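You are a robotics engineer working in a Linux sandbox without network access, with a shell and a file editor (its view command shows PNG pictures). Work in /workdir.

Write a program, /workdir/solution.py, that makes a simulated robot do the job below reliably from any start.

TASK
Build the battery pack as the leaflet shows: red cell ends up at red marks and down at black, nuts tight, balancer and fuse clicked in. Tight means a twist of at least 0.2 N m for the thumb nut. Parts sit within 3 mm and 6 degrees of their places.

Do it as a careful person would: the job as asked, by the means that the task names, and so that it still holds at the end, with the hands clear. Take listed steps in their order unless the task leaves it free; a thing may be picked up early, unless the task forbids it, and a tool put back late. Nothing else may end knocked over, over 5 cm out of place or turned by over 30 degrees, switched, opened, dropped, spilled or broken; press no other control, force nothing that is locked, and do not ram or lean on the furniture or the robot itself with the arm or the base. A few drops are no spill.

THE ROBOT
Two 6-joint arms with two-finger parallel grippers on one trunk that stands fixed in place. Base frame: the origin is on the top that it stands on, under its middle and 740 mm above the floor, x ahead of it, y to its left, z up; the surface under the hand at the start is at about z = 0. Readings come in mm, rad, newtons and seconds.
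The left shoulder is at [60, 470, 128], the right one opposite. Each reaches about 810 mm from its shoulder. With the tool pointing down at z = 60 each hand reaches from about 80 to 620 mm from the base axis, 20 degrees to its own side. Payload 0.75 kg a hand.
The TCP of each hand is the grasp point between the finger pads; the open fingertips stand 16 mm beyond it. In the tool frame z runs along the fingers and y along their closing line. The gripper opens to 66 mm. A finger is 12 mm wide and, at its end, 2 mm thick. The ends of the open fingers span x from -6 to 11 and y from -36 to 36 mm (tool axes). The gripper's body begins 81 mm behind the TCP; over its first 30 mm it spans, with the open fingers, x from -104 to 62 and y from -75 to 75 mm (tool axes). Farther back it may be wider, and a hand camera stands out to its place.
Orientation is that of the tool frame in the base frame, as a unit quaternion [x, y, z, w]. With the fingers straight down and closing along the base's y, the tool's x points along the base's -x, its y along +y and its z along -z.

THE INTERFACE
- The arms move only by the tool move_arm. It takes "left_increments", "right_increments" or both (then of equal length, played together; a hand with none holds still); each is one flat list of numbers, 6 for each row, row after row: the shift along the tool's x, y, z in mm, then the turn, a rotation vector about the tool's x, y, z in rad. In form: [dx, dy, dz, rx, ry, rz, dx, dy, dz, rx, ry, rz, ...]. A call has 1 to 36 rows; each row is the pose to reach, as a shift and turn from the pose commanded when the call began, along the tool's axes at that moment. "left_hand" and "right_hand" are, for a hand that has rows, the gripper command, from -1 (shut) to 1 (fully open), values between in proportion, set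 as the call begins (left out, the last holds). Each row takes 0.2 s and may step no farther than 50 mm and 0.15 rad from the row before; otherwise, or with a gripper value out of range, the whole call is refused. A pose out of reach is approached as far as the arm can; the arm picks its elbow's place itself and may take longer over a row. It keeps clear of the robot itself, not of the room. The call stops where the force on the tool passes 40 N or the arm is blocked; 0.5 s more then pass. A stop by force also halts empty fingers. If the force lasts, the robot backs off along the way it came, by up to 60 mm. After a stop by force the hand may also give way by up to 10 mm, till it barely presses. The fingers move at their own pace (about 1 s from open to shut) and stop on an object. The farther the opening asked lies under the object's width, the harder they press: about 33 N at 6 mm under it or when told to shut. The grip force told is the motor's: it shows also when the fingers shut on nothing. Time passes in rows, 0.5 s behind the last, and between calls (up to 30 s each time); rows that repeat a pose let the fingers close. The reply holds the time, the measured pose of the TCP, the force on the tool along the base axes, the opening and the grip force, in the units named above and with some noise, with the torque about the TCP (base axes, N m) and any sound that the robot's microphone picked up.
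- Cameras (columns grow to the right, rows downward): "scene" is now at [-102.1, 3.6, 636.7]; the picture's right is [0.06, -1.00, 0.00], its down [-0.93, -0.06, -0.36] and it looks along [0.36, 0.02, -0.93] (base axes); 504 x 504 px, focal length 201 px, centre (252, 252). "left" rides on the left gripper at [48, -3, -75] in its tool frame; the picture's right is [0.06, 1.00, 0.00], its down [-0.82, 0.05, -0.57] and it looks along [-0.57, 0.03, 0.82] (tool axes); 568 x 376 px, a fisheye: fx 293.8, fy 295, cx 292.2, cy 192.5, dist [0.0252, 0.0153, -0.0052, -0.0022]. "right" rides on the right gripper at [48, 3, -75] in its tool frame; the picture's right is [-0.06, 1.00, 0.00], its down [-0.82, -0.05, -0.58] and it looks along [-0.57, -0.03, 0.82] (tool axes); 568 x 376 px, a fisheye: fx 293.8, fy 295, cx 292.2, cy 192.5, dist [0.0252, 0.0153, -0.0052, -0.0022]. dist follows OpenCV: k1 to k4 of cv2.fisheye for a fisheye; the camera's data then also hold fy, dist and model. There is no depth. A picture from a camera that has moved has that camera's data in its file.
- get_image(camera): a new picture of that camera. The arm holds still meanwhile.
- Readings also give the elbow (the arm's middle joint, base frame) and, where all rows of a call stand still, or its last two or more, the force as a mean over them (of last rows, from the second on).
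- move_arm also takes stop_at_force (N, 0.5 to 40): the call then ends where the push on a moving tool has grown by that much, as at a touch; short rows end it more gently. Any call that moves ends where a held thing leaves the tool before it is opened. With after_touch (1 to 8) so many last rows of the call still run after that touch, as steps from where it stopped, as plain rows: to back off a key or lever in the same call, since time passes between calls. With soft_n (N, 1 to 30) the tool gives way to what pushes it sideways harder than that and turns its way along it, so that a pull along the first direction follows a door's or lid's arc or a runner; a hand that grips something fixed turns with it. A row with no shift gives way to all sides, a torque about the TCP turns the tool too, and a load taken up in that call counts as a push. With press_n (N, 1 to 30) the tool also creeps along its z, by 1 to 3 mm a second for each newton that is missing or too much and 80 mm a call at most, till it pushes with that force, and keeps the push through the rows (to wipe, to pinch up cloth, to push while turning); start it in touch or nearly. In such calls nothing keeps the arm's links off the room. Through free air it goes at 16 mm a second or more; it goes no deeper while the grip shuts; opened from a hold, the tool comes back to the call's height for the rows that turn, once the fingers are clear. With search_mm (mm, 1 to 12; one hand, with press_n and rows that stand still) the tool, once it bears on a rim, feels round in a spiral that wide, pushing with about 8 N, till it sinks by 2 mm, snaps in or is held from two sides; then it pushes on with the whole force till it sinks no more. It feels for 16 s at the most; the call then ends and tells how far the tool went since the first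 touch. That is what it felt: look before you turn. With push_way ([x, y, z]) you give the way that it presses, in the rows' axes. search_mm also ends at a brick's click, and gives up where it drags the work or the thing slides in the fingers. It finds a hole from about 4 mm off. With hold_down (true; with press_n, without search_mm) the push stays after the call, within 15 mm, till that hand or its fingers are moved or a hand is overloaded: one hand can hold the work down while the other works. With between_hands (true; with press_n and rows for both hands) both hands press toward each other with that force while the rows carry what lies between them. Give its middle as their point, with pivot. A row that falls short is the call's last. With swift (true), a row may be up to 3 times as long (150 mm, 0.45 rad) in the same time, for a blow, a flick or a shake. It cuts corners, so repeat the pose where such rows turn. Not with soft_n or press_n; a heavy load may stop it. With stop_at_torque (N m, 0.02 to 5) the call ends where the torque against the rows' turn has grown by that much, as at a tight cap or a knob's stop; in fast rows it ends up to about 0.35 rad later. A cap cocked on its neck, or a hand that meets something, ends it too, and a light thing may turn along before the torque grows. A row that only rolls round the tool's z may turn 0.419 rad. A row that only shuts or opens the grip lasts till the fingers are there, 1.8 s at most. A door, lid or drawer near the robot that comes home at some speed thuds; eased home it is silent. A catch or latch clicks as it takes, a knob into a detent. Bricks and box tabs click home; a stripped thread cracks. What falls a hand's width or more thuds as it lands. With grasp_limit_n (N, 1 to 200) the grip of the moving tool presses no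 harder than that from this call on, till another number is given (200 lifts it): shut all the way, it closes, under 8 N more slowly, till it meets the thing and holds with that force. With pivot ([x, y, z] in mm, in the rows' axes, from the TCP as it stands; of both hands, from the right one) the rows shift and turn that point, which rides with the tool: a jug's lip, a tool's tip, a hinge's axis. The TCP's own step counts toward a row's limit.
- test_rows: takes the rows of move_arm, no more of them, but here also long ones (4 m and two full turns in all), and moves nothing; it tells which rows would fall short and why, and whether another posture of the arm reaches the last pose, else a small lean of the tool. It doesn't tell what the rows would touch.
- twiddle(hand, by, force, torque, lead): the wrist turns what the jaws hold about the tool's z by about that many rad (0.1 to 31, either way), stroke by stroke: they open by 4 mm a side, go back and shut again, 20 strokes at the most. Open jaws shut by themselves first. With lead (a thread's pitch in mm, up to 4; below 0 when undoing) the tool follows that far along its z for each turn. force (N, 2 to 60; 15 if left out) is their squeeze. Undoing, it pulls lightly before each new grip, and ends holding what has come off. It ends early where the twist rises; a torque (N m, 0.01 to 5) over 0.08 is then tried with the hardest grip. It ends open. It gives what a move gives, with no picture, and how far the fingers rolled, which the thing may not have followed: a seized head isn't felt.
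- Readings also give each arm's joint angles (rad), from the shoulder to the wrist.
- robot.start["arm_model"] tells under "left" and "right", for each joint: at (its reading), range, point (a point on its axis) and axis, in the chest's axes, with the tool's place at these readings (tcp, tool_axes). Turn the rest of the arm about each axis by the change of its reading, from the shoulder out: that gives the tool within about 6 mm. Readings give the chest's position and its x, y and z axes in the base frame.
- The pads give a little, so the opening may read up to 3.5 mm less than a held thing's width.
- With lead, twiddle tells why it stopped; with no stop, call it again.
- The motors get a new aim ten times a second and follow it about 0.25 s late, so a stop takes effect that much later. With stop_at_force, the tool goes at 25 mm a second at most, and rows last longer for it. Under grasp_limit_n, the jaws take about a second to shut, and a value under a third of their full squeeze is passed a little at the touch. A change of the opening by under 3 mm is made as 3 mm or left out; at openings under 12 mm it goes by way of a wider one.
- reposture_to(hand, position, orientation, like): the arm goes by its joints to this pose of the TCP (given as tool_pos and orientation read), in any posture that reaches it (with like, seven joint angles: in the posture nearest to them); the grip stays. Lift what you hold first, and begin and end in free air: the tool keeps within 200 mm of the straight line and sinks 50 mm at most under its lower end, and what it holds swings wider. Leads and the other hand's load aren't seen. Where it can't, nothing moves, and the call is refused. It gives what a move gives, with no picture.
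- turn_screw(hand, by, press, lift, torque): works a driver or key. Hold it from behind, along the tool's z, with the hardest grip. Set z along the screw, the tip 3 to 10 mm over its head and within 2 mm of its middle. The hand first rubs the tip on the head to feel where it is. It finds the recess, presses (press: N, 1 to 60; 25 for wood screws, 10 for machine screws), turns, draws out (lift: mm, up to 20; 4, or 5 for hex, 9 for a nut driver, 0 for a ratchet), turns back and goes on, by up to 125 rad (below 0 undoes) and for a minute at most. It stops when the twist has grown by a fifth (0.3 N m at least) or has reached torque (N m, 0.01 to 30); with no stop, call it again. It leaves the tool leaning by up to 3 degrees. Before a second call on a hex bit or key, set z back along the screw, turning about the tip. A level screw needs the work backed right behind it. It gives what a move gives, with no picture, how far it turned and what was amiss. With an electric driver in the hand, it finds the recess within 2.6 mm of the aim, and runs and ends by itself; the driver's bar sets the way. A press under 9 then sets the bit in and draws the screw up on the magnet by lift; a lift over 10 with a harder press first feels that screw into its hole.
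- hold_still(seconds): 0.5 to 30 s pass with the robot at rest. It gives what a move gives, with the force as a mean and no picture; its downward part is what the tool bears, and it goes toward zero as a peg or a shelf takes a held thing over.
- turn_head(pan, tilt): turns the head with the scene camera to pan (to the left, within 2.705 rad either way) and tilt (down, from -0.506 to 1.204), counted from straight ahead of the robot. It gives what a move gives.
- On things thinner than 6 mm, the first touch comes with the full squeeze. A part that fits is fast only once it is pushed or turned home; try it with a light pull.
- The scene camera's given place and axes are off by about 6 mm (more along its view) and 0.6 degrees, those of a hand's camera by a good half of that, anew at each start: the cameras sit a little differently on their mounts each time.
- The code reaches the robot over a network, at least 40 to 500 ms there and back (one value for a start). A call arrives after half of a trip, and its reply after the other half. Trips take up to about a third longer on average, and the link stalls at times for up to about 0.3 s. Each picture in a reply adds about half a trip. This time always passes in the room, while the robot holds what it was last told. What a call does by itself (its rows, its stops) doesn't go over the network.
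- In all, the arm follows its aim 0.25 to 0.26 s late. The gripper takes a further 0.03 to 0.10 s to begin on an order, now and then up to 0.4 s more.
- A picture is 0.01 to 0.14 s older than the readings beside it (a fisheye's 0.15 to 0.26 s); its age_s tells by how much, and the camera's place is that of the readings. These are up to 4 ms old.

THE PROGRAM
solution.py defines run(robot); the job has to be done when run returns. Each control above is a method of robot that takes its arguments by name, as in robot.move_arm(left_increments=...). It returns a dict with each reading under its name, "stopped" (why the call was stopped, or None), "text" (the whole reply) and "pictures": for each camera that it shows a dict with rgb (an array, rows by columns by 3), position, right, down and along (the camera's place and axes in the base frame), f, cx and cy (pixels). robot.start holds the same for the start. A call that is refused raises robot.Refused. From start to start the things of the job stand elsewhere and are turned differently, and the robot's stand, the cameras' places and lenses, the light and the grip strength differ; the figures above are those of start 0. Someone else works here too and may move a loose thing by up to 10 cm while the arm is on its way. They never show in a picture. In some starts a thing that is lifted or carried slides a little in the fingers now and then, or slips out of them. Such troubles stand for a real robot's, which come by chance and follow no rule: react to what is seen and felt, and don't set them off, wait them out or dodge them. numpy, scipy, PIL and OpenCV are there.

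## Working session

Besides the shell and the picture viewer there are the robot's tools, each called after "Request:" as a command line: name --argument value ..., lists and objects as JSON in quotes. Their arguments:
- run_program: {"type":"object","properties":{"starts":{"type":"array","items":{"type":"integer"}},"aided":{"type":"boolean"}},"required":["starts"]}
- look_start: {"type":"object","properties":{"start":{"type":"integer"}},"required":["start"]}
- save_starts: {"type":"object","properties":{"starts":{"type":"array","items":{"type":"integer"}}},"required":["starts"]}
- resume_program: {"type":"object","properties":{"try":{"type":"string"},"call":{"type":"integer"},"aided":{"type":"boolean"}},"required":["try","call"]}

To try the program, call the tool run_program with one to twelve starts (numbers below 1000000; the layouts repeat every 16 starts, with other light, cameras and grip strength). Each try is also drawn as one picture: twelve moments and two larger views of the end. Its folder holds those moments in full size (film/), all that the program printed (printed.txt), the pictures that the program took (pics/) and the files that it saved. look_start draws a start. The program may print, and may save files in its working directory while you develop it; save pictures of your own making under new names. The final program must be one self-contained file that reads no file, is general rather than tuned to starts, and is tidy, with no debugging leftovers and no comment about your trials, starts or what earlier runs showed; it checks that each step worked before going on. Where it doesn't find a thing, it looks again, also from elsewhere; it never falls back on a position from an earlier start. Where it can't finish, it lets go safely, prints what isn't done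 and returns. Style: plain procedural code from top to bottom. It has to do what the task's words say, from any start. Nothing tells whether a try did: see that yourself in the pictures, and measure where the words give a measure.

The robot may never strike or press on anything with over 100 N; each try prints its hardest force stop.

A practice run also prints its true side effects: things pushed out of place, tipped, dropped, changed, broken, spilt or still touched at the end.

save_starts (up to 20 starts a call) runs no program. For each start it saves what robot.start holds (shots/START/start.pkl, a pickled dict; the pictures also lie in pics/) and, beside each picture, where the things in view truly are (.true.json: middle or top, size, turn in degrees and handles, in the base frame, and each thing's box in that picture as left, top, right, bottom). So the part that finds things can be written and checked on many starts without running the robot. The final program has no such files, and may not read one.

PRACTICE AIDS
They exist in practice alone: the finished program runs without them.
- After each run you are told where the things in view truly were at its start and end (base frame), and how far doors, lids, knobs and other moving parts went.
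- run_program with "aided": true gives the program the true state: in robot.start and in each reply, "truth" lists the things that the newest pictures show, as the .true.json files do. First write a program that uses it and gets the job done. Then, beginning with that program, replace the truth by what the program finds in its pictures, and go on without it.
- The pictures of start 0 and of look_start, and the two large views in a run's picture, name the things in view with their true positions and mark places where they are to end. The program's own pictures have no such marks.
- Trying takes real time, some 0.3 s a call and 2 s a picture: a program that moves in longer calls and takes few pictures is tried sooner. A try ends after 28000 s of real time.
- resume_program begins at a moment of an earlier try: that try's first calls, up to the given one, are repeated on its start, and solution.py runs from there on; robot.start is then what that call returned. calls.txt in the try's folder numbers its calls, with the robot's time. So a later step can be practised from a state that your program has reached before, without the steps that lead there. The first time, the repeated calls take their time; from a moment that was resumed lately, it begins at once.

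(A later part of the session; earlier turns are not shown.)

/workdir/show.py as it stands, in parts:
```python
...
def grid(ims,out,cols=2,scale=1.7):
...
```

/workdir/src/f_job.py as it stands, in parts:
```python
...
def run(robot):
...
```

Request:
run_program --starts '[76,77,78,79,80,81,82,83,84,85,86,87]'

```text
start 76: the program ran to its end; ended at 1516 s after 642 calls; force stops 0; side effects: none; picture: runs/038_start76/film.png
truly, at the start (base frame, mm): pack base middle [191.0, -33.0, 58.0], turned -85.0 degrees; round cell middle [219.0, 295.0, 40.0], turned -92.0 degrees; round cell middle [165.0, 349.0, 40.0], turned -42.0 degrees; round cell middle [162.0, 245.0, 40.0], turned 8.0 degrees; round cell middle [218.0, 243.0, 40.0], turned 58.0 degrees; round cell middle [164.0, 297.0, 40.0], turned 108.0 degrees; round cell middle [221.0, 347.0, 40.0], turned 158.0 degrees; cell frame middle [-15.0, 194.0, 12.0], turned -74.0 degrees; clamp bar middle [30.0, -181.0, 5.0], turned -94.0 degrees; cell link middle [183.0, -274.0, 15.0], turned -86.0 degrees; cell link middle [192.0, -346.0, 15.0], turned -82.0 degrees; cell link middle [201.0, -417.0, 15.0], turned -78.0 degrees; thumb nut middle [287.0, -379.0, 15.0], turned -83.0 degrees; thumb nut middle [258.0, -428.0, 15.0], turned -83.0 degrees; balancer module middle [262.0, -261.0, 30.0], turned -83.0 degrees; fuse middle [270.0, -324.0, 26.0], turned -83.0 degrees
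truly, at the end (base frame, mm): pack base middle [191.0, -33.0, 58.0], turned -85.0 degrees; round cell middle [212.0, -16.0, 50.0], turned -115.0 degrees; round cell middle [215.0, -46.0, 50.0], turned 40.0 degrees; round cell middle [207.0, 43.0, 50.0], turned 1.0 degrees; round cell middle [209.0, 14.0, 50.0], turned 36.0 degrees; round cell middle [217.0, -76.0, 50.0], turned 100.0 degrees; round cell middle [220.0, -106.0, 50.0], turned -64.0 degrees; cell frame middle [213.0, -31.0, 84.0], turned -85.0 degrees; clamp bar middle [213.0, -31.0, 104.0], turned -85.0 degrees; thumb nut middle [204.0, 77.0, 116.0], turned -86.0 degrees; thumb nut middle [223.0, -139.0, 116.0], turned -41.0 degrees; balancer module middle [151.0, 18.0, 34.0], turned -84.0 degrees; fuse middle [160.0, -91.0, 29.0], turned -86.0 degrees; pack parts board middle [232.0, -341.0, 11.0], turned -83.0 degrees; cell carrier middle [191.0, 296.0, 12.0], turned -92.0 degrees; safety goggles middle [510.0, 480.0, 37.0], turned -100.0 degrees
Setback: the balancer has shifted in the fingers
Setback: the balancer has shifted in the fingers
The pack is built.

start 77: the program ran to its end; ended at 1918 s after 862 calls; force stops 0; side effects: none; picture: runs/038_start77/film.png
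truly, at the start (base frame, mm): pack base middle [205.0, 64.0, 58.0], turned -91.0 degrees; round cell middle [320.0, 368.0, 40.0], turned -95.0 degrees; round cell middle [269.0, 425.0, 40.0], turned -45.0 degrees; round cell middle [260.0, 321.0, 40.0], turned 5.0 degrees; round cell middle [316.0, 317.0, 40.0], turned 55.0 degrees; round cell middle [265.0, 373.0, 40.0], turned 105.0 degrees; round cell middle [325.0, 420.0, 40.0], turned 155.0 degrees; cell frame middle [29.0, 223.0, 12.0], turned -94.0 degrees; clamp bar middle [79.0, -161.0, 5.0], turned -92.0 degrees; cell link middle [173.0, -132.0, 15.0], turned -99.0 degrees; cell link middle [165.0, -204.0, 15.0], turned -95.0 degrees; cell link middle [157.0, -275.0, 15.0], turned -91.0 degrees; thumb nut middle [250.0, -258.0, 15.0], turned -96.0 degrees; thumb nut middle [210.0, -299.0, 15.0], turned -96.0 degrees; balancer module middle [253.0, -138.0, 30.0], turned -96.0 degrees; fuse middle [246.0, -200.0, 26.0], turned -96.0 degrees
truly, at the end (base frame, mm): pack base middle [206.0, 64.0, 58.0], turned -91.0 degrees; round cell middle [227.0, 49.0, 50.0], turned -117.0 degrees; round cell middle [226.0, -11.0, 50.0], turned -71.0 degrees; cell frame middle [227.0, 64.0, 84.0], turned -91.0 degrees; clamp bar middle [228.0, 63.0, 104.0], turned -91.0 degrees; thumb nut middle [230.0, 171.0, 116.0], turned -138.0 degrees; thumb nut middle [225.0, -44.0, 116.0], turned -100.0 degrees; balancer module middle [171.0, 120.0, 34.0], turned -91.0 degrees; fuse middle [168.0, 10.0, 29.0], turned -92.0 degrees; cell carrier middle [291.0, 371.0, 12.0], turned -95.0 degrees; pack parts board middle [205.0, -208.0, 11.0], turned -96.0 degrees; notebook middle [510.0, -420.0, 7.0], turned 5.0 degrees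; safety goggles middle [510.0, 580.0, 37.0], turned -100.0 degrees; leaflet middle [434.0, 40.0, 133.0], turned -91.0 degrees
Setback: the frame isn't where it was
Setback: the fingers are off the nut 1
Setback: the fingers are off the nut 1
Setback: the balancer has shifted in the fingers
Setback: the balancer doesn't go in
Setback: the balancer isn't seen in the other hand
The pack is built.

start 78: the program ran to its end; ended at 1449 s after 771 calls; force stops 0; side effects: none; picture: runs/038_start78/film.png
truly, at the start (base frame, mm): pack base middle [203.0, -28.0, 58.0], turned -81.0 degrees; round cell middle [270.0, 217.0, 40.0], turned -119.0 degrees; round cell middle [246.0, 290.0, 40.0], turned -69.0 degrees; round cell middle [195.0, 199.0, 40.0], turned -19.0 degrees; round cell middle [244.0, 172.0, 40.0], turned 31.0 degrees; round cell middle [221.0, 244.0, 40.0], turned 81.0 degrees; round cell middle [295.0, 263.0, 40.0], turned 131.0 degrees; cell frame middle [50.0, 196.0, 12.0], turned -89.0 degrees; clamp bar middle [11.0, -180.0, 5.0], turned -109.0 degrees; cell link middle [182.0, -260.0, 15.0], turned -87.0 degrees; cell link middle [190.0, -331.0, 15.0], turned -83.0 degrees; cell link middle [197.0, -403.0, 15.0], turned -79.0 degrees; thumb nut middle [284.0, -367.0, 15.0], turned -84.0 degrees; thumb nut middle [254.0, -415.0, 15.0], turned -84.0 degrees; balancer module middle [262.0, -248.0, 30.0], turned -84.0 degrees; fuse middle [268.0, -311.0, 26.0], turned -84.0 degrees
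truly, at the end (base frame, mm): pack base middle [204.0, -28.0, 58.0], turned -81.0 degrees; round cell middle [223.0, -10.0, 50.0], turned -157.0 degrees; round cell middle [228.0, -39.0, 50.0], turned -108.0 degrees; round cell middle [214.0, 50.0, 50.0], turned -11.0 degrees; round cell middle [219.0, 20.0, 50.0], turned 9.0 degrees; round cell middle [232.0, -69.0, 50.0], turned 36.0 degrees; round cell middle [236.0, -99.0, 50.0], turned -62.0 degrees; cell frame middle [226.0, -24.0, 84.0], turned -81.0 degrees; clamp bar middle [226.0, -24.0, 104.0], turned -81.0 degrees; thumb nut middle [209.0, 82.0, 116.0], turned 102.0 degrees; thumb nut middle [241.0, -131.0, 115.0], turned -165.0 degrees; balancer module middle [160.0, 20.0, 35.0], turned -82.0 degrees; fuse middle [176.0, -88.0, 30.0], turned -80.0 degrees; pack parts board middle [230.0, -327.0, 11.0], turned -84.0 degrees; cell carrier middle [242.0, 233.0, 12.0], turned -119.0 degrees; safety goggles middle [510.0, 480.0, 37.0], turned -100.0 degrees
Setback: the bar slipped out
Setback: the fingers are off the nut 2
The pack is built.

start 79: the program ran to its end; ended at 5077 s after 960 calls; force stops 0; side effects: none; picture: runs/038_start79/film.png
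truly, at the start (base frame, mm): pack base middle [185.0, 15.0, 58.0], turned -81.0 degrees; round cell middle [270.0, 285.0, 40.0], turned -104.0 degrees; round cell middle [228.0, 349.0, 40.0], turned -54.0 degrees; round cell middle [203.0, 248.0, 40.0], turned -4.0 degrees; round cell middle [257.0, 235.0, 40.0], turned 46.0 degrees; round cell middle [216.0, 299.0, 40.0], turned 96.0 degrees; round cell middle [283.0, 336.0, 40.0], turned 146.0 degrees; cell frame middle [59.0, 220.0, 12.0], turned -87.0 degrees; clamp bar middle [-7.0, -220.0, 5.0], turned -95.0 degrees; cell link middle [200.0, -270.0, 15.0], turned -81.0 degrees; cell link middle [215.0, -341.0, 15.0], turned -77.0 degrees; cell link middle [229.0, -411.0, 15.0], turned -73.0 degrees; thumb nut middle [312.0, -367.0, 15.0], turned -78.0 degrees; thumb nut middle [287.0, -418.0, 15.0], turned -78.0 degrees; balancer module middle [278.0, -251.0, 30.0], turned -78.0 degrees; fuse middle [291.0, -313.0, 26.0], turned -78.0 degrees
truly, at the end (base frame, mm): pack base middle [185.0, 15.0, 58.0], turned -81.0 degrees; round cell middle [205.0, 33.0, 50.0], turned -112.0 degrees; round cell middle [209.0, 4.0, 50.0], turned -91.0 degrees; round cell middle [196.0, 93.0, 50.0], turned -11.0 degrees; round cell middle [200.0, 64.0, 50.0], turned 9.0 degrees; round cell middle [214.0, -26.0, 50.0], turned 73.0 degrees; round cell middle [219.0, -55.0, 50.0], turned -75.0 degrees; cell frame middle [207.0, 18.0, 84.0], turned -81.0 degrees; clamp bar middle [208.0, 19.0, 104.0], turned -81.0 degrees; thumb nut middle [197.0, 63.0, 116.0], turned -17.0 degrees; thumb nut middle [287.0, -418.0, 15.0], turned -78.0 degrees; balancer module middle [278.0, -251.0, 30.0], turned -78.0 degrees; fuse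 middle [291.0, -313.0, 26.0], turned -78.0 degrees; pack parts board middle [254.0, -333.0, 11.0], turned -78.0 degrees; cell carrier middle [242.0, 292.0, 12.0], turned -104.0 degrees; leaflet middle [462.0, -139.0, 133.0], turned -90.0 degrees
Setback: the nut 1 slipped out
Setback: the nut 1 isn't found
Setback: the nut 1 isn't found
Setback: the nut 1 isn't found
Setback: the nut 1 isn't found
Setback: the nut 1 isn't found
Setback: the nut 1 isn't found
Setback: the nut 1 isn't found
Stopped: the nut 1 isn't found. Not done: nut, nut, tight nuts, balancer, fuse

start 80: the program ran to its end; ended at 1432 s after 773 calls; force stops 0; side effects: none; picture: runs/038_start80/film.png
truly, at the start (base frame, mm): pack base middle [205.0, 45.0, 58.0], turned -88.0 degrees; round cell middle [270.0, 328.0, 40.0], turned -113.0 degrees; round cell middle [238.0, 397.0, 40.0], turned -63.0 degrees; round cell middle [198.0, 301.0, 40.0], turned -13.0 degrees; round cell middle [250.0, 280.0, 40.0], turned 37.0 degrees; round cell middle [218.0, 349.0, 40.0], turned 87.0 degrees; round cell middle [290.0, 376.0, 40.0], turned 137.0 degrees; cell frame middle [45.0, 190.0, 12.0], turned -73.0 degrees; clamp bar middle [41.0, -235.0, 5.0], turned -83.0 degrees; cell link middle [148.0, -177.0, 15.0], turned -93.0 degrees; cell link middle [149.0, -249.0, 15.0], turned -89.0 degrees; cell link middle [149.0, -321.0, 15.0], turned -85.0 degrees; thumb nut middle [239.0, -293.0, 15.0], turned -90.0 degrees; thumb nut middle [204.0, -338.0, 15.0], turned -90.0 degrees; balancer module middle [228.0, -173.0, 30.0], turned -90.0 degrees; fuse middle [229.0, -236.0, 26.0], turned -90.0 degrees
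truly, at the end (base frame, mm): pack base middle [205.0, 45.0, 58.0], turned -88.0 degrees; round cell middle [227.0, 60.0, 50.0], turned -163.0 degrees; round cell middle [228.0, 30.0, 50.0], turned -128.0 degrees; round cell middle [225.0, 121.0, 50.0], turned -35.0 degrees; round cell middle [225.0, 91.0, 50.0], turned 3.0 degrees; round cell middle [229.0, 0.0, 50.0], turned 37.0 degrees; round cell middle [230.0, -29.0, 50.0], turned -69.0 degrees; cell frame middle [228.0, 46.0, 84.0], turned -88.0 degrees; clamp bar middle [227.0, 46.0, 104.0], turned -88.0 degrees; thumb nut middle [223.0, 154.0, 116.0], turned -158.0 degrees; thumb nut middle [232.0, -62.0, 116.0], turned -104.0 degrees; balancer module middle [167.0, 99.0, 34.0], turned -88.0 degrees; fuse middle [172.0, -12.0, 30.0], turned -88.0 degrees; cell carrier middle [243.0, 339.0, 12.0], turned -112.0 degrees; pack parts board middle [189.0, -249.0, 11.0], turned -90.0 degrees; safety goggles middle [510.0, 530.0, 37.0], turned -100.0 degrees
Setback: the bar doesn't go in
The pack is built.

start 81: the program ran to its end; ended at 1368 s after 628 calls; force stops 0; side effects: none; picture: runs/038_start81/film.png
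truly, at the start (base frame, mm): pack base middle [224.0, 102.0, 58.0], turned -113.0 degrees; round cell middle [292.0, 348.0, 40.0], turned -103.0 degrees; round cell middle [249.0, 411.0, 40.0], turned -53.0 degrees; round cell middle [226.0, 309.0, 40.0], turned -3.0 degrees; round cell middle [280.0, 297.0, 40.0], turned 47.0 degrees; round cell middle [238.0, 360.0, 40.0], turned 97.0 degrees; round cell middle [304.0, 398.0, 40.0], turned 147.0 degrees; cell frame middle [89.0, 233.0, 12.0], turned -91.0 degrees; clamp bar middle [0.0, -180.0, 5.0], turned -72.0 degrees; cell link middle [148.0, -162.0, 15.0], turned -75.0 degrees; cell link middle [171.0, -231.0, 15.0], turned -71.0 degrees; cell link middle [193.0, -299.0, 15.0], turned -67.0 degrees; thumb nut middle [270.0, -245.0, 15.0], turned -72.0 degrees; thumb nut middle [251.0, -299.0, 15.0], turned -72.0 degrees; balancer module middle [223.0, -135.0, 30.0], turned -72.0 degrees; fuse middle [243.0, -194.0, 26.0], turned -72.0 degrees
truly, at the end (base frame, mm): pack base middle [225.0, 102.0, 58.0], turned -113.0 degrees; round cell middle [240.0, 79.0, 50.0], turned -153.0 degrees; round cell middle [227.0, 52.0, 50.0], turned 56.0 degrees; round cell middle [216.0, 25.0, 50.0], turned -93.0 degrees; cell frame middle [245.0, 94.0, 84.0], turned -113.0 degrees; clamp bar middle [245.0, 94.0, 104.0], turned -113.0 degrees; thumb nut middle [288.0, 193.0, 116.0], turned -100.0 degrees; thumb nut middle [202.0, -6.0, 116.0], turned -90.0 degrees; balancer module middle [214.0, 167.0, 34.0], turned 66.0 degrees; fuse middle [170.0, 66.0, 30.0], turned -113.0 degrees; cell carrier middle [263.0, 355.0, 12.0], turned -103.0 degrees; pack parts board middle [208.0, -218.0, 11.0], turned -72.0 degrees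; notebook middle [510.0, -420.0, 7.0], turned 5.0 degrees; safety goggles middle [510.0, 580.0, 37.0], turned -100.0 degrees; leaflet middle [477.0, 111.0, 133.0], turned -83.0 degrees
The pack is built.

start 82: the program ran to its end; ended at 1257 s after 710 calls; force stops 0; side effects: none; picture: runs/038_start82/film.png
truly, at the start (base frame, mm): pack base middle [206.0, 56.0, 58.0], turned -89.0 degrees; round cell middle [229.0, 305.0, 40.0], turned -84.0 degrees; round cell middle [169.0, 351.0, 40.0], turned -34.0 degrees; round cell middle [179.0, 248.0, 40.0], turned 16.0 degrees; round cell middle [235.0, 253.0, 40.0], turned 66.0 degrees; round cell middle [174.0, 300.0, 40.0], turned 116.0 degrees; round cell middle [224.0, 357.0, 40.0], turned 166.0 degrees; cell frame middle [21.0, 209.0, 12.0], turned -119.0 degrees; clamp bar middle [32.0, -236.0, 5.0], turned -91.0 degrees; cell link middle [196.0, -173.0, 15.0], turned -106.0 degrees; cell link middle [180.0, -243.0, 15.0], turned -102.0 degrees; cell link middle [163.0, -313.0, 15.0], turned -98.0 degrees; thumb nut middle [257.0, -308.0, 15.0], turned -103.0 degrees; thumb nut middle [212.0, -344.0, 15.0], turned -103.0 degrees; balancer module middle [275.0, -189.0, 30.0], turned -103.0 degrees; fuse middle [260.0, -250.0, 26.0], turned -103.0 degrees
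truly, at the end (base frame, mm): pack base middle [206.0, 57.0, 58.0], turned -89.0 degrees; round cell middle [229.0, 12.0, 50.0], turned -119.0 degrees; round cell middle [228.0, 42.0, 50.0], turned -36.0 degrees; round cell middle [226.0, 132.0, 50.0], turned 0.0 degrees; round cell middle [227.0, 102.0, 50.0], turned 32.0 degrees; round cell middle [227.0, 72.0, 50.0], turned 96.0 degrees; round cell middle [230.0, -17.0, 50.0], turned -84.0 degrees; cell frame middle [228.0, 58.0, 84.0], turned -89.0 degrees; clamp bar middle [228.0, 57.0, 104.0], turned -88.0 degrees; thumb nut middle [225.0, 165.0, 116.0], turned -98.0 degrees; thumb nut middle [230.0, -51.0, 116.0], turned -113.0 degrees; balancer module middle [168.0, 111.0, 34.0], turned -89.0 degrees; fuse middle [171.0, 1.0, 30.0], turned -89.0 degrees; cell carrier middle [199.0, 303.0, 12.0], turned -84.0 degrees; pack parts board middle [219.0, -253.0, 11.0], turned -103.0 degrees; safety goggles middle [510.0, 530.0, 37.0], turned -100.0 degrees
The pack is built.

start 83: the program ran to its end; ended at 794 s after 271 calls; force stops 0; side effects: none; picture: runs/038_start83/film.png
truly, at the start (base frame, mm): pack base middle [170.0, 106.0, 58.0], turned -95.0 degrees; round cell middle [255.0, 369.0, 40.0], turned -96.0 degrees; round cell middle [204.0, 426.0, 40.0], turned -46.0 degrees; round cell middle [194.0, 322.0, 40.0], turned 4.0 degrees; round cell middle [250.0, 317.0, 40.0], turned 54.0 degrees; round cell middle [199.0, 374.0, 40.0], turned 104.0 degrees; round cell middle [260.0, 420.0, 40.0], turned 154.0 degrees; cell frame middle [50.0, 226.0, 12.0], turned -94.0 degrees; clamp bar middle [26.0, -198.0, 5.0], turned -123.0 degrees; cell link middle [178.0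, -188.0, 15.0], turned -74.0 degrees; cell link middle [201.0, -256.0, 15.0], turned -70.0 degrees; cell link middle [225.0, -324.0, 15.0], turned -66.0 degrees; thumb nut middle [301.0, -269.0, 15.0], turned -71.0 degrees; thumb nut middle [283.0, -323.0, 15.0], turned -71.0 degrees; balancer module middle [252.0, -159.0, 30.0], turned -71.0 degrees; fuse middle [273.0, -219.0, 26.0], turned -71.0 degrees
truly, at the end (base frame, mm): pack base middle [170.0, 106.0, 58.0], turned -95.0 degrees; round cell middle [188.0, 59.0, 50.0], turned -125.0 degrees; round cell middle [191.0, 89.0, 50.0], turned -121.0 degrees; round cell middle [199.0, 179.0, 50.0], turned -25.0 degrees; round cell middle [197.0, 149.0, 50.0], turned -5.0 degrees; round cell middle [194.0, 119.0, 50.0], turned 89.0 degrees; round cell middle [185.0, 30.0, 50.0], turned -91.0 degrees; cell frame middle [192.0, 104.0, 84.0], turned -95.0 degrees; clamp bar middle [26.0, -198.0, 5.0], turned -123.0 degrees; cell link middle [353.0, -53.0, 7.0], turned 1.0 degrees; cell link middle [201.0, -256.0, 15.0], turned -70.0 degrees; cell link middle [225.0, -324.0, 15.0], turned -66.0 degrees; thumb nut middle [301.0, -269.0, 15.0], turned -71.0 degrees; thumb nut middle [283.0, -323.0, 15.0], turned -71.0 degrees; balancer module middle [252.0, -159.0, 30.0], turned -71.0 degrees; fuse middle [273.0, -219.0, 26.0], turned -71.0 degrees
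Setback: the link 1 isn't where it was
Setback: the pack isn't where it was
Setback: the link 1 slipped out
Setback: no grip gets the link 1 to its place
Setback: no grip gets the link 1 to its place
Setback: no grip gets the link 1 to its place
Setback: no grip gets the link 1 to its place
Setback: no grip gets the link 1 to its place
Stopped: no grip gets the link 1 to its place. Not done: link, link, link, bar, nut, nut, tight nuts, balancer, fuse

start 84: the program ran to its end; ended at 1212 s after 646 calls; force stops 0; side effects: none; picture: runs/038_start84/film.png
truly, at the start (base frame, mm): pack base middle [174.0, 16.0, 58.0], turned -98.0 degrees; round cell middle [210.0, 306.0, 40.0], turned -83.0 degrees; round cell middle [148.0, 351.0, 40.0], turned -33.0 degrees; round cell middle [160.0, 248.0, 40.0], turned 17.0 degrees; round cell middle [216.0, 254.0, 40.0], turned 67.0 degrees; round cell middle [154.0, 300.0, 40.0], turned 117.0 degrees; round cell middle [204.0, 358.0, 40.0], turned 167.0 degrees; cell frame middle [51.0, 210.0, 12.0], turned -98.0 degrees; clamp bar middle [-4.0, -233.0, 5.0], turned -101.0 degrees; cell link middle [123.0, -214.0, 15.0], turned -72.0 degrees; cell link middle [148.0, -282.0, 15.0], turned -68.0 degrees; cell link middle [174.0, -349.0, 15.0], turned -64.0 degrees; thumb nut middle [249.0, -292.0, 15.0], turned -69.0 degrees; thumb nut middle [232.0, -346.0, 15.0], turned -69.0 degrees; balancer module middle [197.0, -183.0, 30.0], turned -69.0 degrees; fuse middle [219.0, -242.0, 26.0], turned -69.0 degrees
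truly, at the end (base frame, mm): pack base middle [172.0, 14.0, 58.0], turned -100.0 degrees; round cell middle [181.0, -63.0, 50.0], turned -79.0 degrees; cell frame middle [194.0, 10.0, 84.0], turned -100.0 degrees; clamp bar middle [194.0, 11.0, 104.0], turned -100.0 degrees; thumb nut middle [211.0, 117.0, 116.0], turned -5.0 degrees; thumb nut middle [176.0, -96.0, 116.0], turned -23.0 degrees; balancer module middle [145.0, 74.0, 35.0], turned -100.0 degrees; fuse middle [127.0, -34.0, 30.0], turned -101.0 degrees; cell carrier middle [181.0, 304.0, 12.0], turned -83.0 degrees; pack parts board middle [185.0, -268.0, 11.0], turned -69.0 degrees; safety goggles middle [460.0, 530.0, 37.0], turned -100.0 degrees; notebook middle [460.0, -470.0, 7.0], turned 5.0 degrees; leaflet middle [442.0, 45.0, 133.0], turned -90.0 degrees
Setback: the fingers are off the nut 2
Setback: the fingers are off the nut 2
Setback: the fingers are off the nut 2
The pack is built.

start 85: the program ran to its end; ended at 1273 s after 659 calls; force stops 0; side effects: none; picture: runs/038_start85/film.png
truly, at the start (base frame, mm): pack base middle [202.0, 16.0, 58.0], turned -83.0 degrees; round cell middle [189.0, 283.0, 40.0], turned -98.0 degrees; round cell middle [141.0, 342.0, 40.0], turned -48.0 degrees; round cell middle [127.0, 239.0, 40.0], turned 2.0 degrees; round cell middle [182.0, 231.0, 40.0], turned 52.0 degrees; round cell middle [134.0, 291.0, 40.0], turned 102.0 degrees; round cell middle [197.0, 334.0, 40.0], turned 152.0 degrees; cell frame middle [39.0, 184.0, 12.0], turned -75.0 degrees; clamp bar middle [23.0, -212.0, 5.0], turned -117.0 degrees; cell link middle [214.0, -193.0, 15.0], turned -88.0 degrees; cell link middle [221.0, -264.0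, 15.0], turned -84.0 degrees; cell link middle [227.0, -336.0, 15.0], turned -80.0 degrees; thumb nut middle [315.0, -300.0, 15.0], turned -85.0 degrees; thumb nut middle [284.0, -349.0, 15.0], turned -85.0 degrees; balancer module middle [293.0, -182.0, 30.0], turned -85.0 degrees; fuse middle [299.0, -245.0, 26.0], turned -85.0 degrees
truly, at the end (base frame, mm): pack base middle [202.0, 16.0, 58.0], turned -83.0 degrees; round cell middle [222.0, 33.0, 50.0], turned -113.0 degrees; round cell middle [226.0, 4.0, 50.0], turned -33.0 degrees; round cell middle [215.0, 93.0, 50.0], turned 2.0 degrees; round cell middle [219.0, 64.0, 50.0], turned 37.0 degrees; round cell middle [229.0, -26.0, 50.0], turned 102.0 degrees; round cell middle [233.0, -55.0, 50.0], turned -62.0 degrees; cell frame middle [224.0, 19.0, 84.0], turned -83.0 degrees; clamp bar middle [224.0, 19.0, 104.0], turned -83.0 degrees; thumb nut middle [211.0, 126.0, 116.0], turned -74.0 degrees; thumb nut middle [237.0, -88.0, 116.0], turned -106.0 degrees; balancer module middle [160.0, 67.0, 34.0], turned -83.0 degrees; fuse middle [173.0, -42.0, 30.0], turned -83.0 degrees; cell carrier middle [159.0, 289.0, 12.0], turned -98.0 degrees; pack parts board middle [261.0, -261.0, 11.0], turned -85.0 degrees; safety goggles middle [510.0, 480.0, 37.0], turned -100.0 degrees
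The pack is built.

start 86: the program ran to its end; ended at 1461 s after 711 calls; force stops 0; side effects: none; picture: runs/038_start86/film.png
truly, at the start (base frame, mm): pack base middle [203.0, 95.0, 58.0], turned -93.0 degrees; round cell middle [250.0, 348.0, 40.0], turned -102.0 degrees; round cell middle [207.0, 411.0, 40.0], turned -52.0 degrees; round cell middle [184.0, 309.0, 40.0], turned -2.0 degrees; round cell middle [239.0, 297.0, 40.0], turned 48.0 degrees; round cell middle [195.0, 360.0, 40.0], turned 98.0 degrees; round cell middle [261.0, 399.0, 40.0], turned 148.0 degrees; cell frame middle [-13.0, 224.0, 12.0], turned -96.0 degrees; clamp bar middle [64.0, -237.0, 5.0], turned -85.0 degrees; cell link middle [151.0, -152.0, 15.0], turned -84.0 degrees; cell link middle [162.0, -223.0, 15.0], turned -80.0 degrees; cell link middle [173.0, -294.0, 15.0], turned -76.0 degrees; thumb nut middle [258.0, -254.0, 15.0], turned -81.0 degrees; thumb nut middle [230.0, -304.0, 15.0], turned -81.0 degrees; balancer module middle [229.0, -137.0, 30.0], turned -81.0 degrees; fuse middle [239.0, -199.0, 26.0], turned -81.0 degrees
truly, at the end (base frame, mm): pack base middle [203.0, 95.0, 58.0], turned -93.0 degrees; round cell middle [226.0, 109.0, 50.0], turned -154.0 degrees; round cell middle [224.0, 79.0, 50.0], turned -119.0 degrees; round cell middle [229.0, 169.0, 50.0], turned -23.0 degrees; round cell middle [227.0, 139.0, 50.0], turned -4.0 degrees; round cell middle [223.0, 49.0, 50.0], turned 62.0 degrees; round cell middle [221.0, 19.0, 50.0], turned -93.0 degrees; cell frame middle [225.0, 94.0, 84.0], turned -93.0 degrees; clamp bar middle [225.0, 94.0, 104.0], turned -93.0 degrees; thumb nut middle [231.0, 202.0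, 116.0], turned -111.0 degrees; thumb nut middle [219.0, -14.0, 116.0], turned -101.0 degrees; balancer module middle [170.0, 152.0, 34.0], turned -93.0 degrees; fuse middle [164.0, 43.0, 30.0], turned -94.0 degrees; cell carrier middle [221.0, 354.0, 12.0], turned -103.0 degrees; pack parts board middle [202.0, -217.0, 11.0], turned -81.0 degrees; notebook middle [510.0, -420.0, 7.0], turned 5.0 degrees
Setback: the balancer doesn't go in
The pack is built.

start 87: the program ran to its end; ended at 1230 s after 641 calls; force stops 0; side effects: none; picture: runs/038_start87/film.png
truly, at the start (base frame, mm): pack base middle [209.0, 47.0, 58.0], turned -76.0 degrees; round cell middle [259.0, 353.0, 40.0], turned -56.0 degrees; round cell middle [183.0, 364.0, 40.0], turned -6.0 degrees; round cell middle [242.0, 278.0, 40.0], turned 44.0 degrees; round cell middle [288.0, 310.0, 40.0], turned 94.0 degrees; round cell middle [213.0, 321.0, 40.0], turned 144.0 degrees; round cell middle [230.0, 396.0, 40.0], turned -166.0 degrees; cell frame middle [19.0, 198.0, 12.0], turned -83.0 degrees; clamp bar middle [23.0, -211.0, 5.0], turned -80.0 degrees; cell link middle [165.0, -171.0, 15.0], turned -101.0 degrees; cell link middle [155.0, -242.0, 15.0], turned -97.0 degrees; cell link middle [146.0, -314.0, 15.0], turned -93.0 degrees; thumb nut middle [238.0, -299.0, 15.0], turned -98.0 degrees; thumb nut middle [198.0, -339.0, 15.0], turned -98.0 degrees; balancer module middle [245.0, -179.0, 30.0], turned -98.0 degrees; fuse middle [236.0, -241.0, 26.0], turned -98.0 degrees
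truly, at the end (base frame, mm): pack base middle [209.0, 47.0, 58.0], turned -76.0 degrees; round cell middle [241.0, 9.0, 50.0], turned -92.0 degrees; round cell middle [234.0, 38.0, 50.0], turned -87.0 degrees; round cell middle [213.0, 125.0, 50.0], turned 20.0 degrees; round cell middle [220.0, 97.0, 50.0], turned 59.0 degrees; round cell middle [227.0, 67.0, 50.0], turned 126.0 degrees; round cell middle [248.0, -20.0, 50.0], turned -145.0 degrees; cell frame middle [231.0, 53.0, 84.0], turned -76.0 degrees; clamp bar middle [230.0, 53.0, 104.0], turned -76.0 degrees; cell link middle [245.0, -5.0, 92.0], turned -76.0 degrees; thumb nut middle [205.0, 158.0, 116.0], turned -114.0 degrees; thumb nut middle [256.0, -52.0, 116.0], turned -137.0 degrees; balancer module middle [161.0, 92.0, 34.0], turned -77.0 degrees; fuse middle [187.0, -14.0, 30.0], turned -77.0 degrees; cell carrier middle [234.0, 338.0, 12.0], turned -56.0 degrees; pack parts board middle [195.0, -249.0, 11.0], turned -98.0 degrees
The pack is built.
```

```bash
cd /workdir && ls runs/038_start83 runs/038_start83/pics | head -12; ls runs/038_start83/pics | wc -l; sed -n '195,272p' runs/038_start83/calls.txt | cut -c1-150
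```

```text
runs/038_start83:
calls.txt
film
film.png
pics
printed.txt
solution.py

runs/038_start83/pics:
000_left.json
000_left.png
000_right.json
194
195 412.0 s move_arm
196 413.4 s move_arm
197 414.9 s move_arm
198 416.3 s move_arm
199 417.7 s move_arm
200 419.1 s move_arm
201 420.4 s move_arm
202 420.4 s get_image
203 423.0 s move_arm
204 424.6 s move_arm
205 424.7 s get_image
206 431.7 s move_arm
207 431.8 s get_image
208 434.0 s move_arm
209 434.1 s get_image
210 442.1 s move_arm
211 447.9 s move_arm
212 448.0 s get_image
213 453.9 s move_arm
214 454.0 s get_image
215 459.7 s move_arm
216 459.8 s get_image
217 470.4 s move_arm
218 470.4 s get_image
219 498.2 s move_arm
220 498.3 s get_image
221 500.8 s move_arm
222 500.9 s get_image
223 502.7 s move_arm
224 504.1 s move_arm
225 505.5 s move_arm
226 507.1 s move_arm
227 508.5 s move_arm
228 508.6 s get_image
229 515.0 s move_arm
230 515.1 s get_image
231 526.1 s move_arm
232 526.2 s get_image
233 560.8 s move_arm
234 561.6 s move_arm
235 561.7 s get_image
236 569.9 s move_arm
237 570.0 s get_image
238 572.1 s move_arm
239 572.2 s get_image
240 574.2 s move_arm
241 574.3 s get_image
242 575.8 s move_arm
243 577.6 s move_arm
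244 583.4 s move_arm
245 585.2 s move_arm
246 593.2 s move_arm
247 601.2 s move_arm
248 604.2 s move_arm
249 604.3 s get_image
250 636.4 s move_arm
251 636.4 s get_image
252 669.0 s move_arm
253 673.1 s move_arm
254 673.1 s get_image
255 684.4 s move_arm
256 684.4 s get_image
257 701.6 s move_arm
258 701.7 s get_image
259 712.0 s move_arm
260 712.0 s get_image
261 729.7 s move_arm
262 729.8 s get_image
263 740.4 s move_arm
264 740.5 s get_image
265 756.4 s move_arm
266 756.5 s get_image
267 767.5 s move_arm
268 767.6 s get_image
269 783.0 s move_arm
270 783.1 s get_image
271 794.4 s move_arm
```

View /workdir/runs/038_start83/film.png

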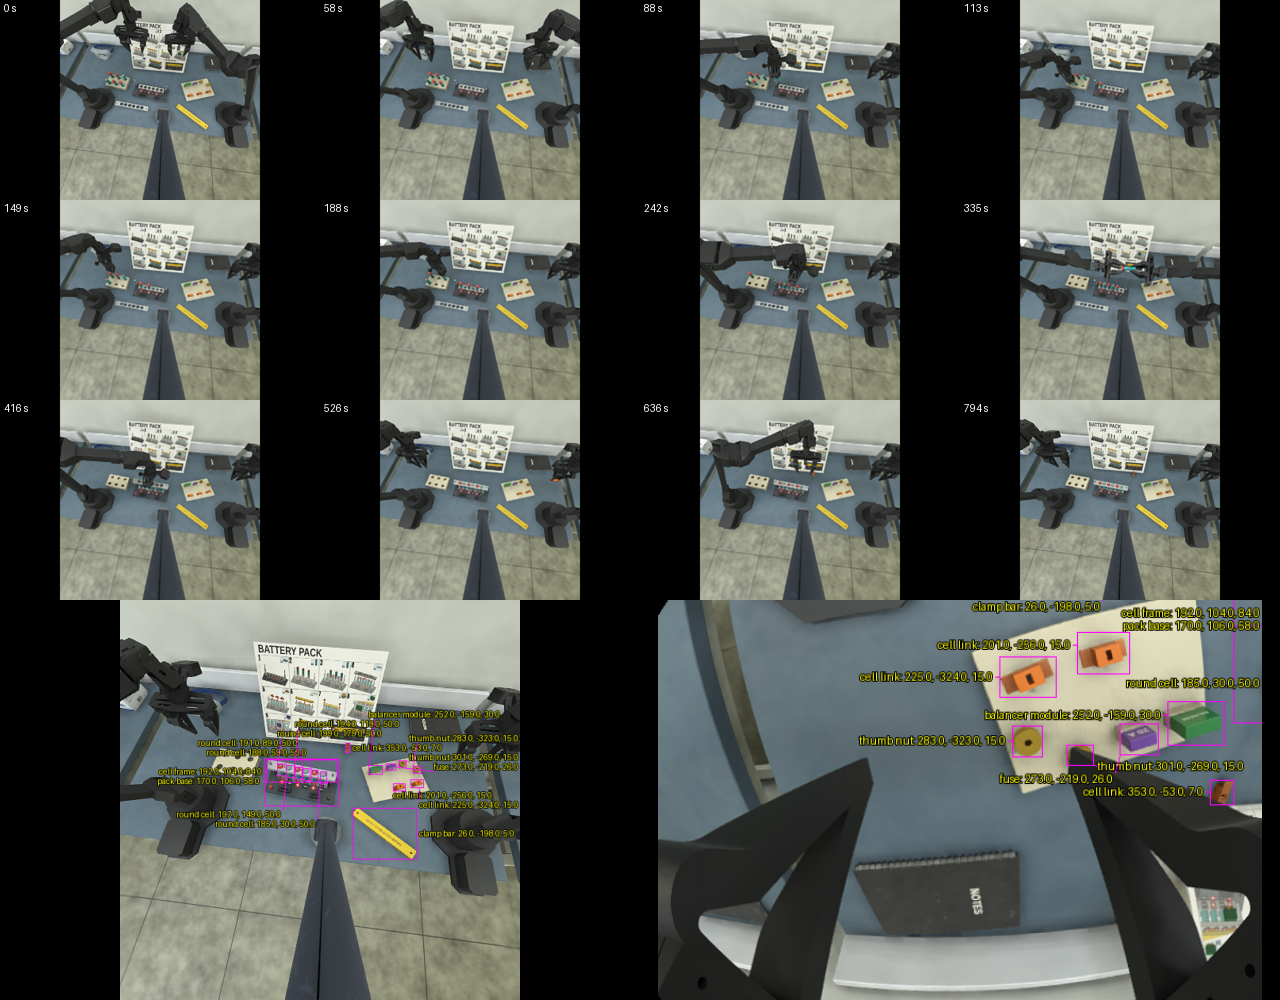

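```bash
cd /workdir && ls runs/038_start79/pics/*.png | wc -l; grep -n -a -E "left the|stopped|thud" runs/038_start79/calls.txt | head; awk 'NR>=375 && NR<=425' runs/038_start79/calls.txt | cut -c1-130; cat show.py | head -30
```

```text
390
375 821.8 s move_arm
376 822.0 s get_image
377 852.7 s move_arm
378 852.9 s get_image
379 866.0 s move_arm
380 866.2 s get_image
381 876.6 s move_arm
382 876.8 s get_image
383 895.0 s move_arm
384 895.2 s get_image
385 913.9 s move_arm
386 914.1 s get_image
387 938.6 s move_arm
388 938.8 s get_image
389 960.4 s move_arm
390 960.6 s get_image
391 974.4 s move_arm
392 974.7 s get_image
393 986.2 s move_arm
394 990.2 s move_arm
395 990.4 s get_image
396 998.2 s move_arm
397 998.4 s get_image
398 1005.4 s move_arm
399 1005.6 s get_image
400 1015.5 s move_arm
401 1015.7 s get_image
402 1022.8 s move_arm
403 1023.0 s get_image
404 1032.0 s move_arm
405 1032.2 s get_image
406 1041.5 s move_arm
407 1041.7 s get_image
408 1061.3 s move_arm
409 1061.5 s get_image
410 1069.3 s move_arm
411 1069.5 s get_image
412 1076.1 s move_arm
413 1076.3 s get_image
414 1096.6 s move_arm
415 1096.9 s get_image
416 1104.5 s move_arm
417 1104.7 s get_image
418 1113.5 s move_arm
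419 1113.6 s get_image
420 1130.3 s move_arm
421 1130.5 s get_image
422 1148.5 s move_arm
423 1152.6 s move_arm
424 1152.8 s get_image
425 1167.0 s move_arm
import pickle,sys
from PIL import Image, ImageDraw
import numpy as np
def grid(ims,out,cols=2,scale=1.7):
    o=[]
    for t,a in ims:
        im=Image.fromarray(np.asarray(a,np.uint8)); im=im.resize((int(im.width*scale),int(im.height*scale)),Image.BICUBIC)
        ImageDraw.Draw(im).text((4,4),str(t),fill=(255,255,0)); o.append(im)
    w=max(i.width for i in o);h=max(i.height for i in o)
    W=Image.new('RGB',(w*cols,h*((len(o)+cols-1)//cols)))
    for k,i in enumerate(o): W.paste(i,((k%cols)*w,(k//cols)*h))
    W.save(out)
if __name__=='__main__':
    run,out,scale,cols=sys.argv[1:5]
    L=pickle.load(open(run+'/log.pkl','rb'))['log']
    grid([(a+' '+L[int(a)]['tag'],L[int(a)]['pic']['rgb']) for a in sys.argv[5:]],out,int(cols),float(scale))
```

```bash
cd /workdir && export OMP_NUM_THREADS=1 && python3 - <<'EOF'
import glob,numpy as np
from PIL import Image
from show import grid
def pics(run):
    return [p for p in sorted(glob.glob(f'runs/{run}/pics/*.png'))]
def near(run,calls):
    g=[int(l.split()[0]) for l in open(f'runs/{run}/calls.txt') if 'get_image' in l]; P=pics(run)
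    print(len(g),len(P),P[:5],P[-2:])
    P=P[-len(g):]
    return [(f'{run[-2:]}:{c}',np.array(Image.open(P[g.index(min(g,key=lambda x:abs(x-c)))]).convert('RGB'))[:376]) for c in calls]
grid(near('038_start79',[362,368,372,374,376,378])+near('038_start83',[230,236,238,241,249,251]),'v/a.png',4,0.95)
EOF
awk 'NR>=352 && NR<=376' runs/038_start79/calls.txt | tr '\n' ';'
```

```text
387 390 ['runs/038_start79/pics/000_left.png', 'runs/038_start79/pics/000_right.png', 'runs/038_start79/pics/000_scene.png', 'runs/038_start79/pics/001_left.png', 'runs/038_start79/pics/004_left.png'] ['runs/038_start79/pics/995_right.png', 'runs/038_start79/pics/998_left.png']
94 97 ['runs/038_start83/pics/000_left.png', 'runs/038_start83/pics/000_right.png', 'runs/038_start83/pics/000_scene.png', 'runs/038_start83/pics/001_left.png', 'runs/038_start83/pics/003_left.png'] ['runs/038_start83/pics/310_right.png', 'runs/038_start83/pics/312_right.png']
352 686.9 s move_arm;353 691.3 s move_arm;354 691.5 s get_image;355 694.5 s move_arm;356 694.7 s get_image;357 696.9 s move_arm;358 698.6 s move_arm;359 699.7 s move_arm;360 701.2 s move_arm;361 703.0 s move_arm;362 704.0 s move_arm;363 704.2 s get_image;364 708.0 s move_arm;365 714.0 s move_arm;366 714.2 s get_image;367 743.5 s move_arm;368 743.7 s get_image;369 755.0 s move_arm;370 755.2 s get_image;371 764.6 s move_arm;372 764.7 s get_image;373 791.0 s move_arm;374 791.2 s get_image;375 821.8 s move_arm;376 822.0 s get_image;
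```

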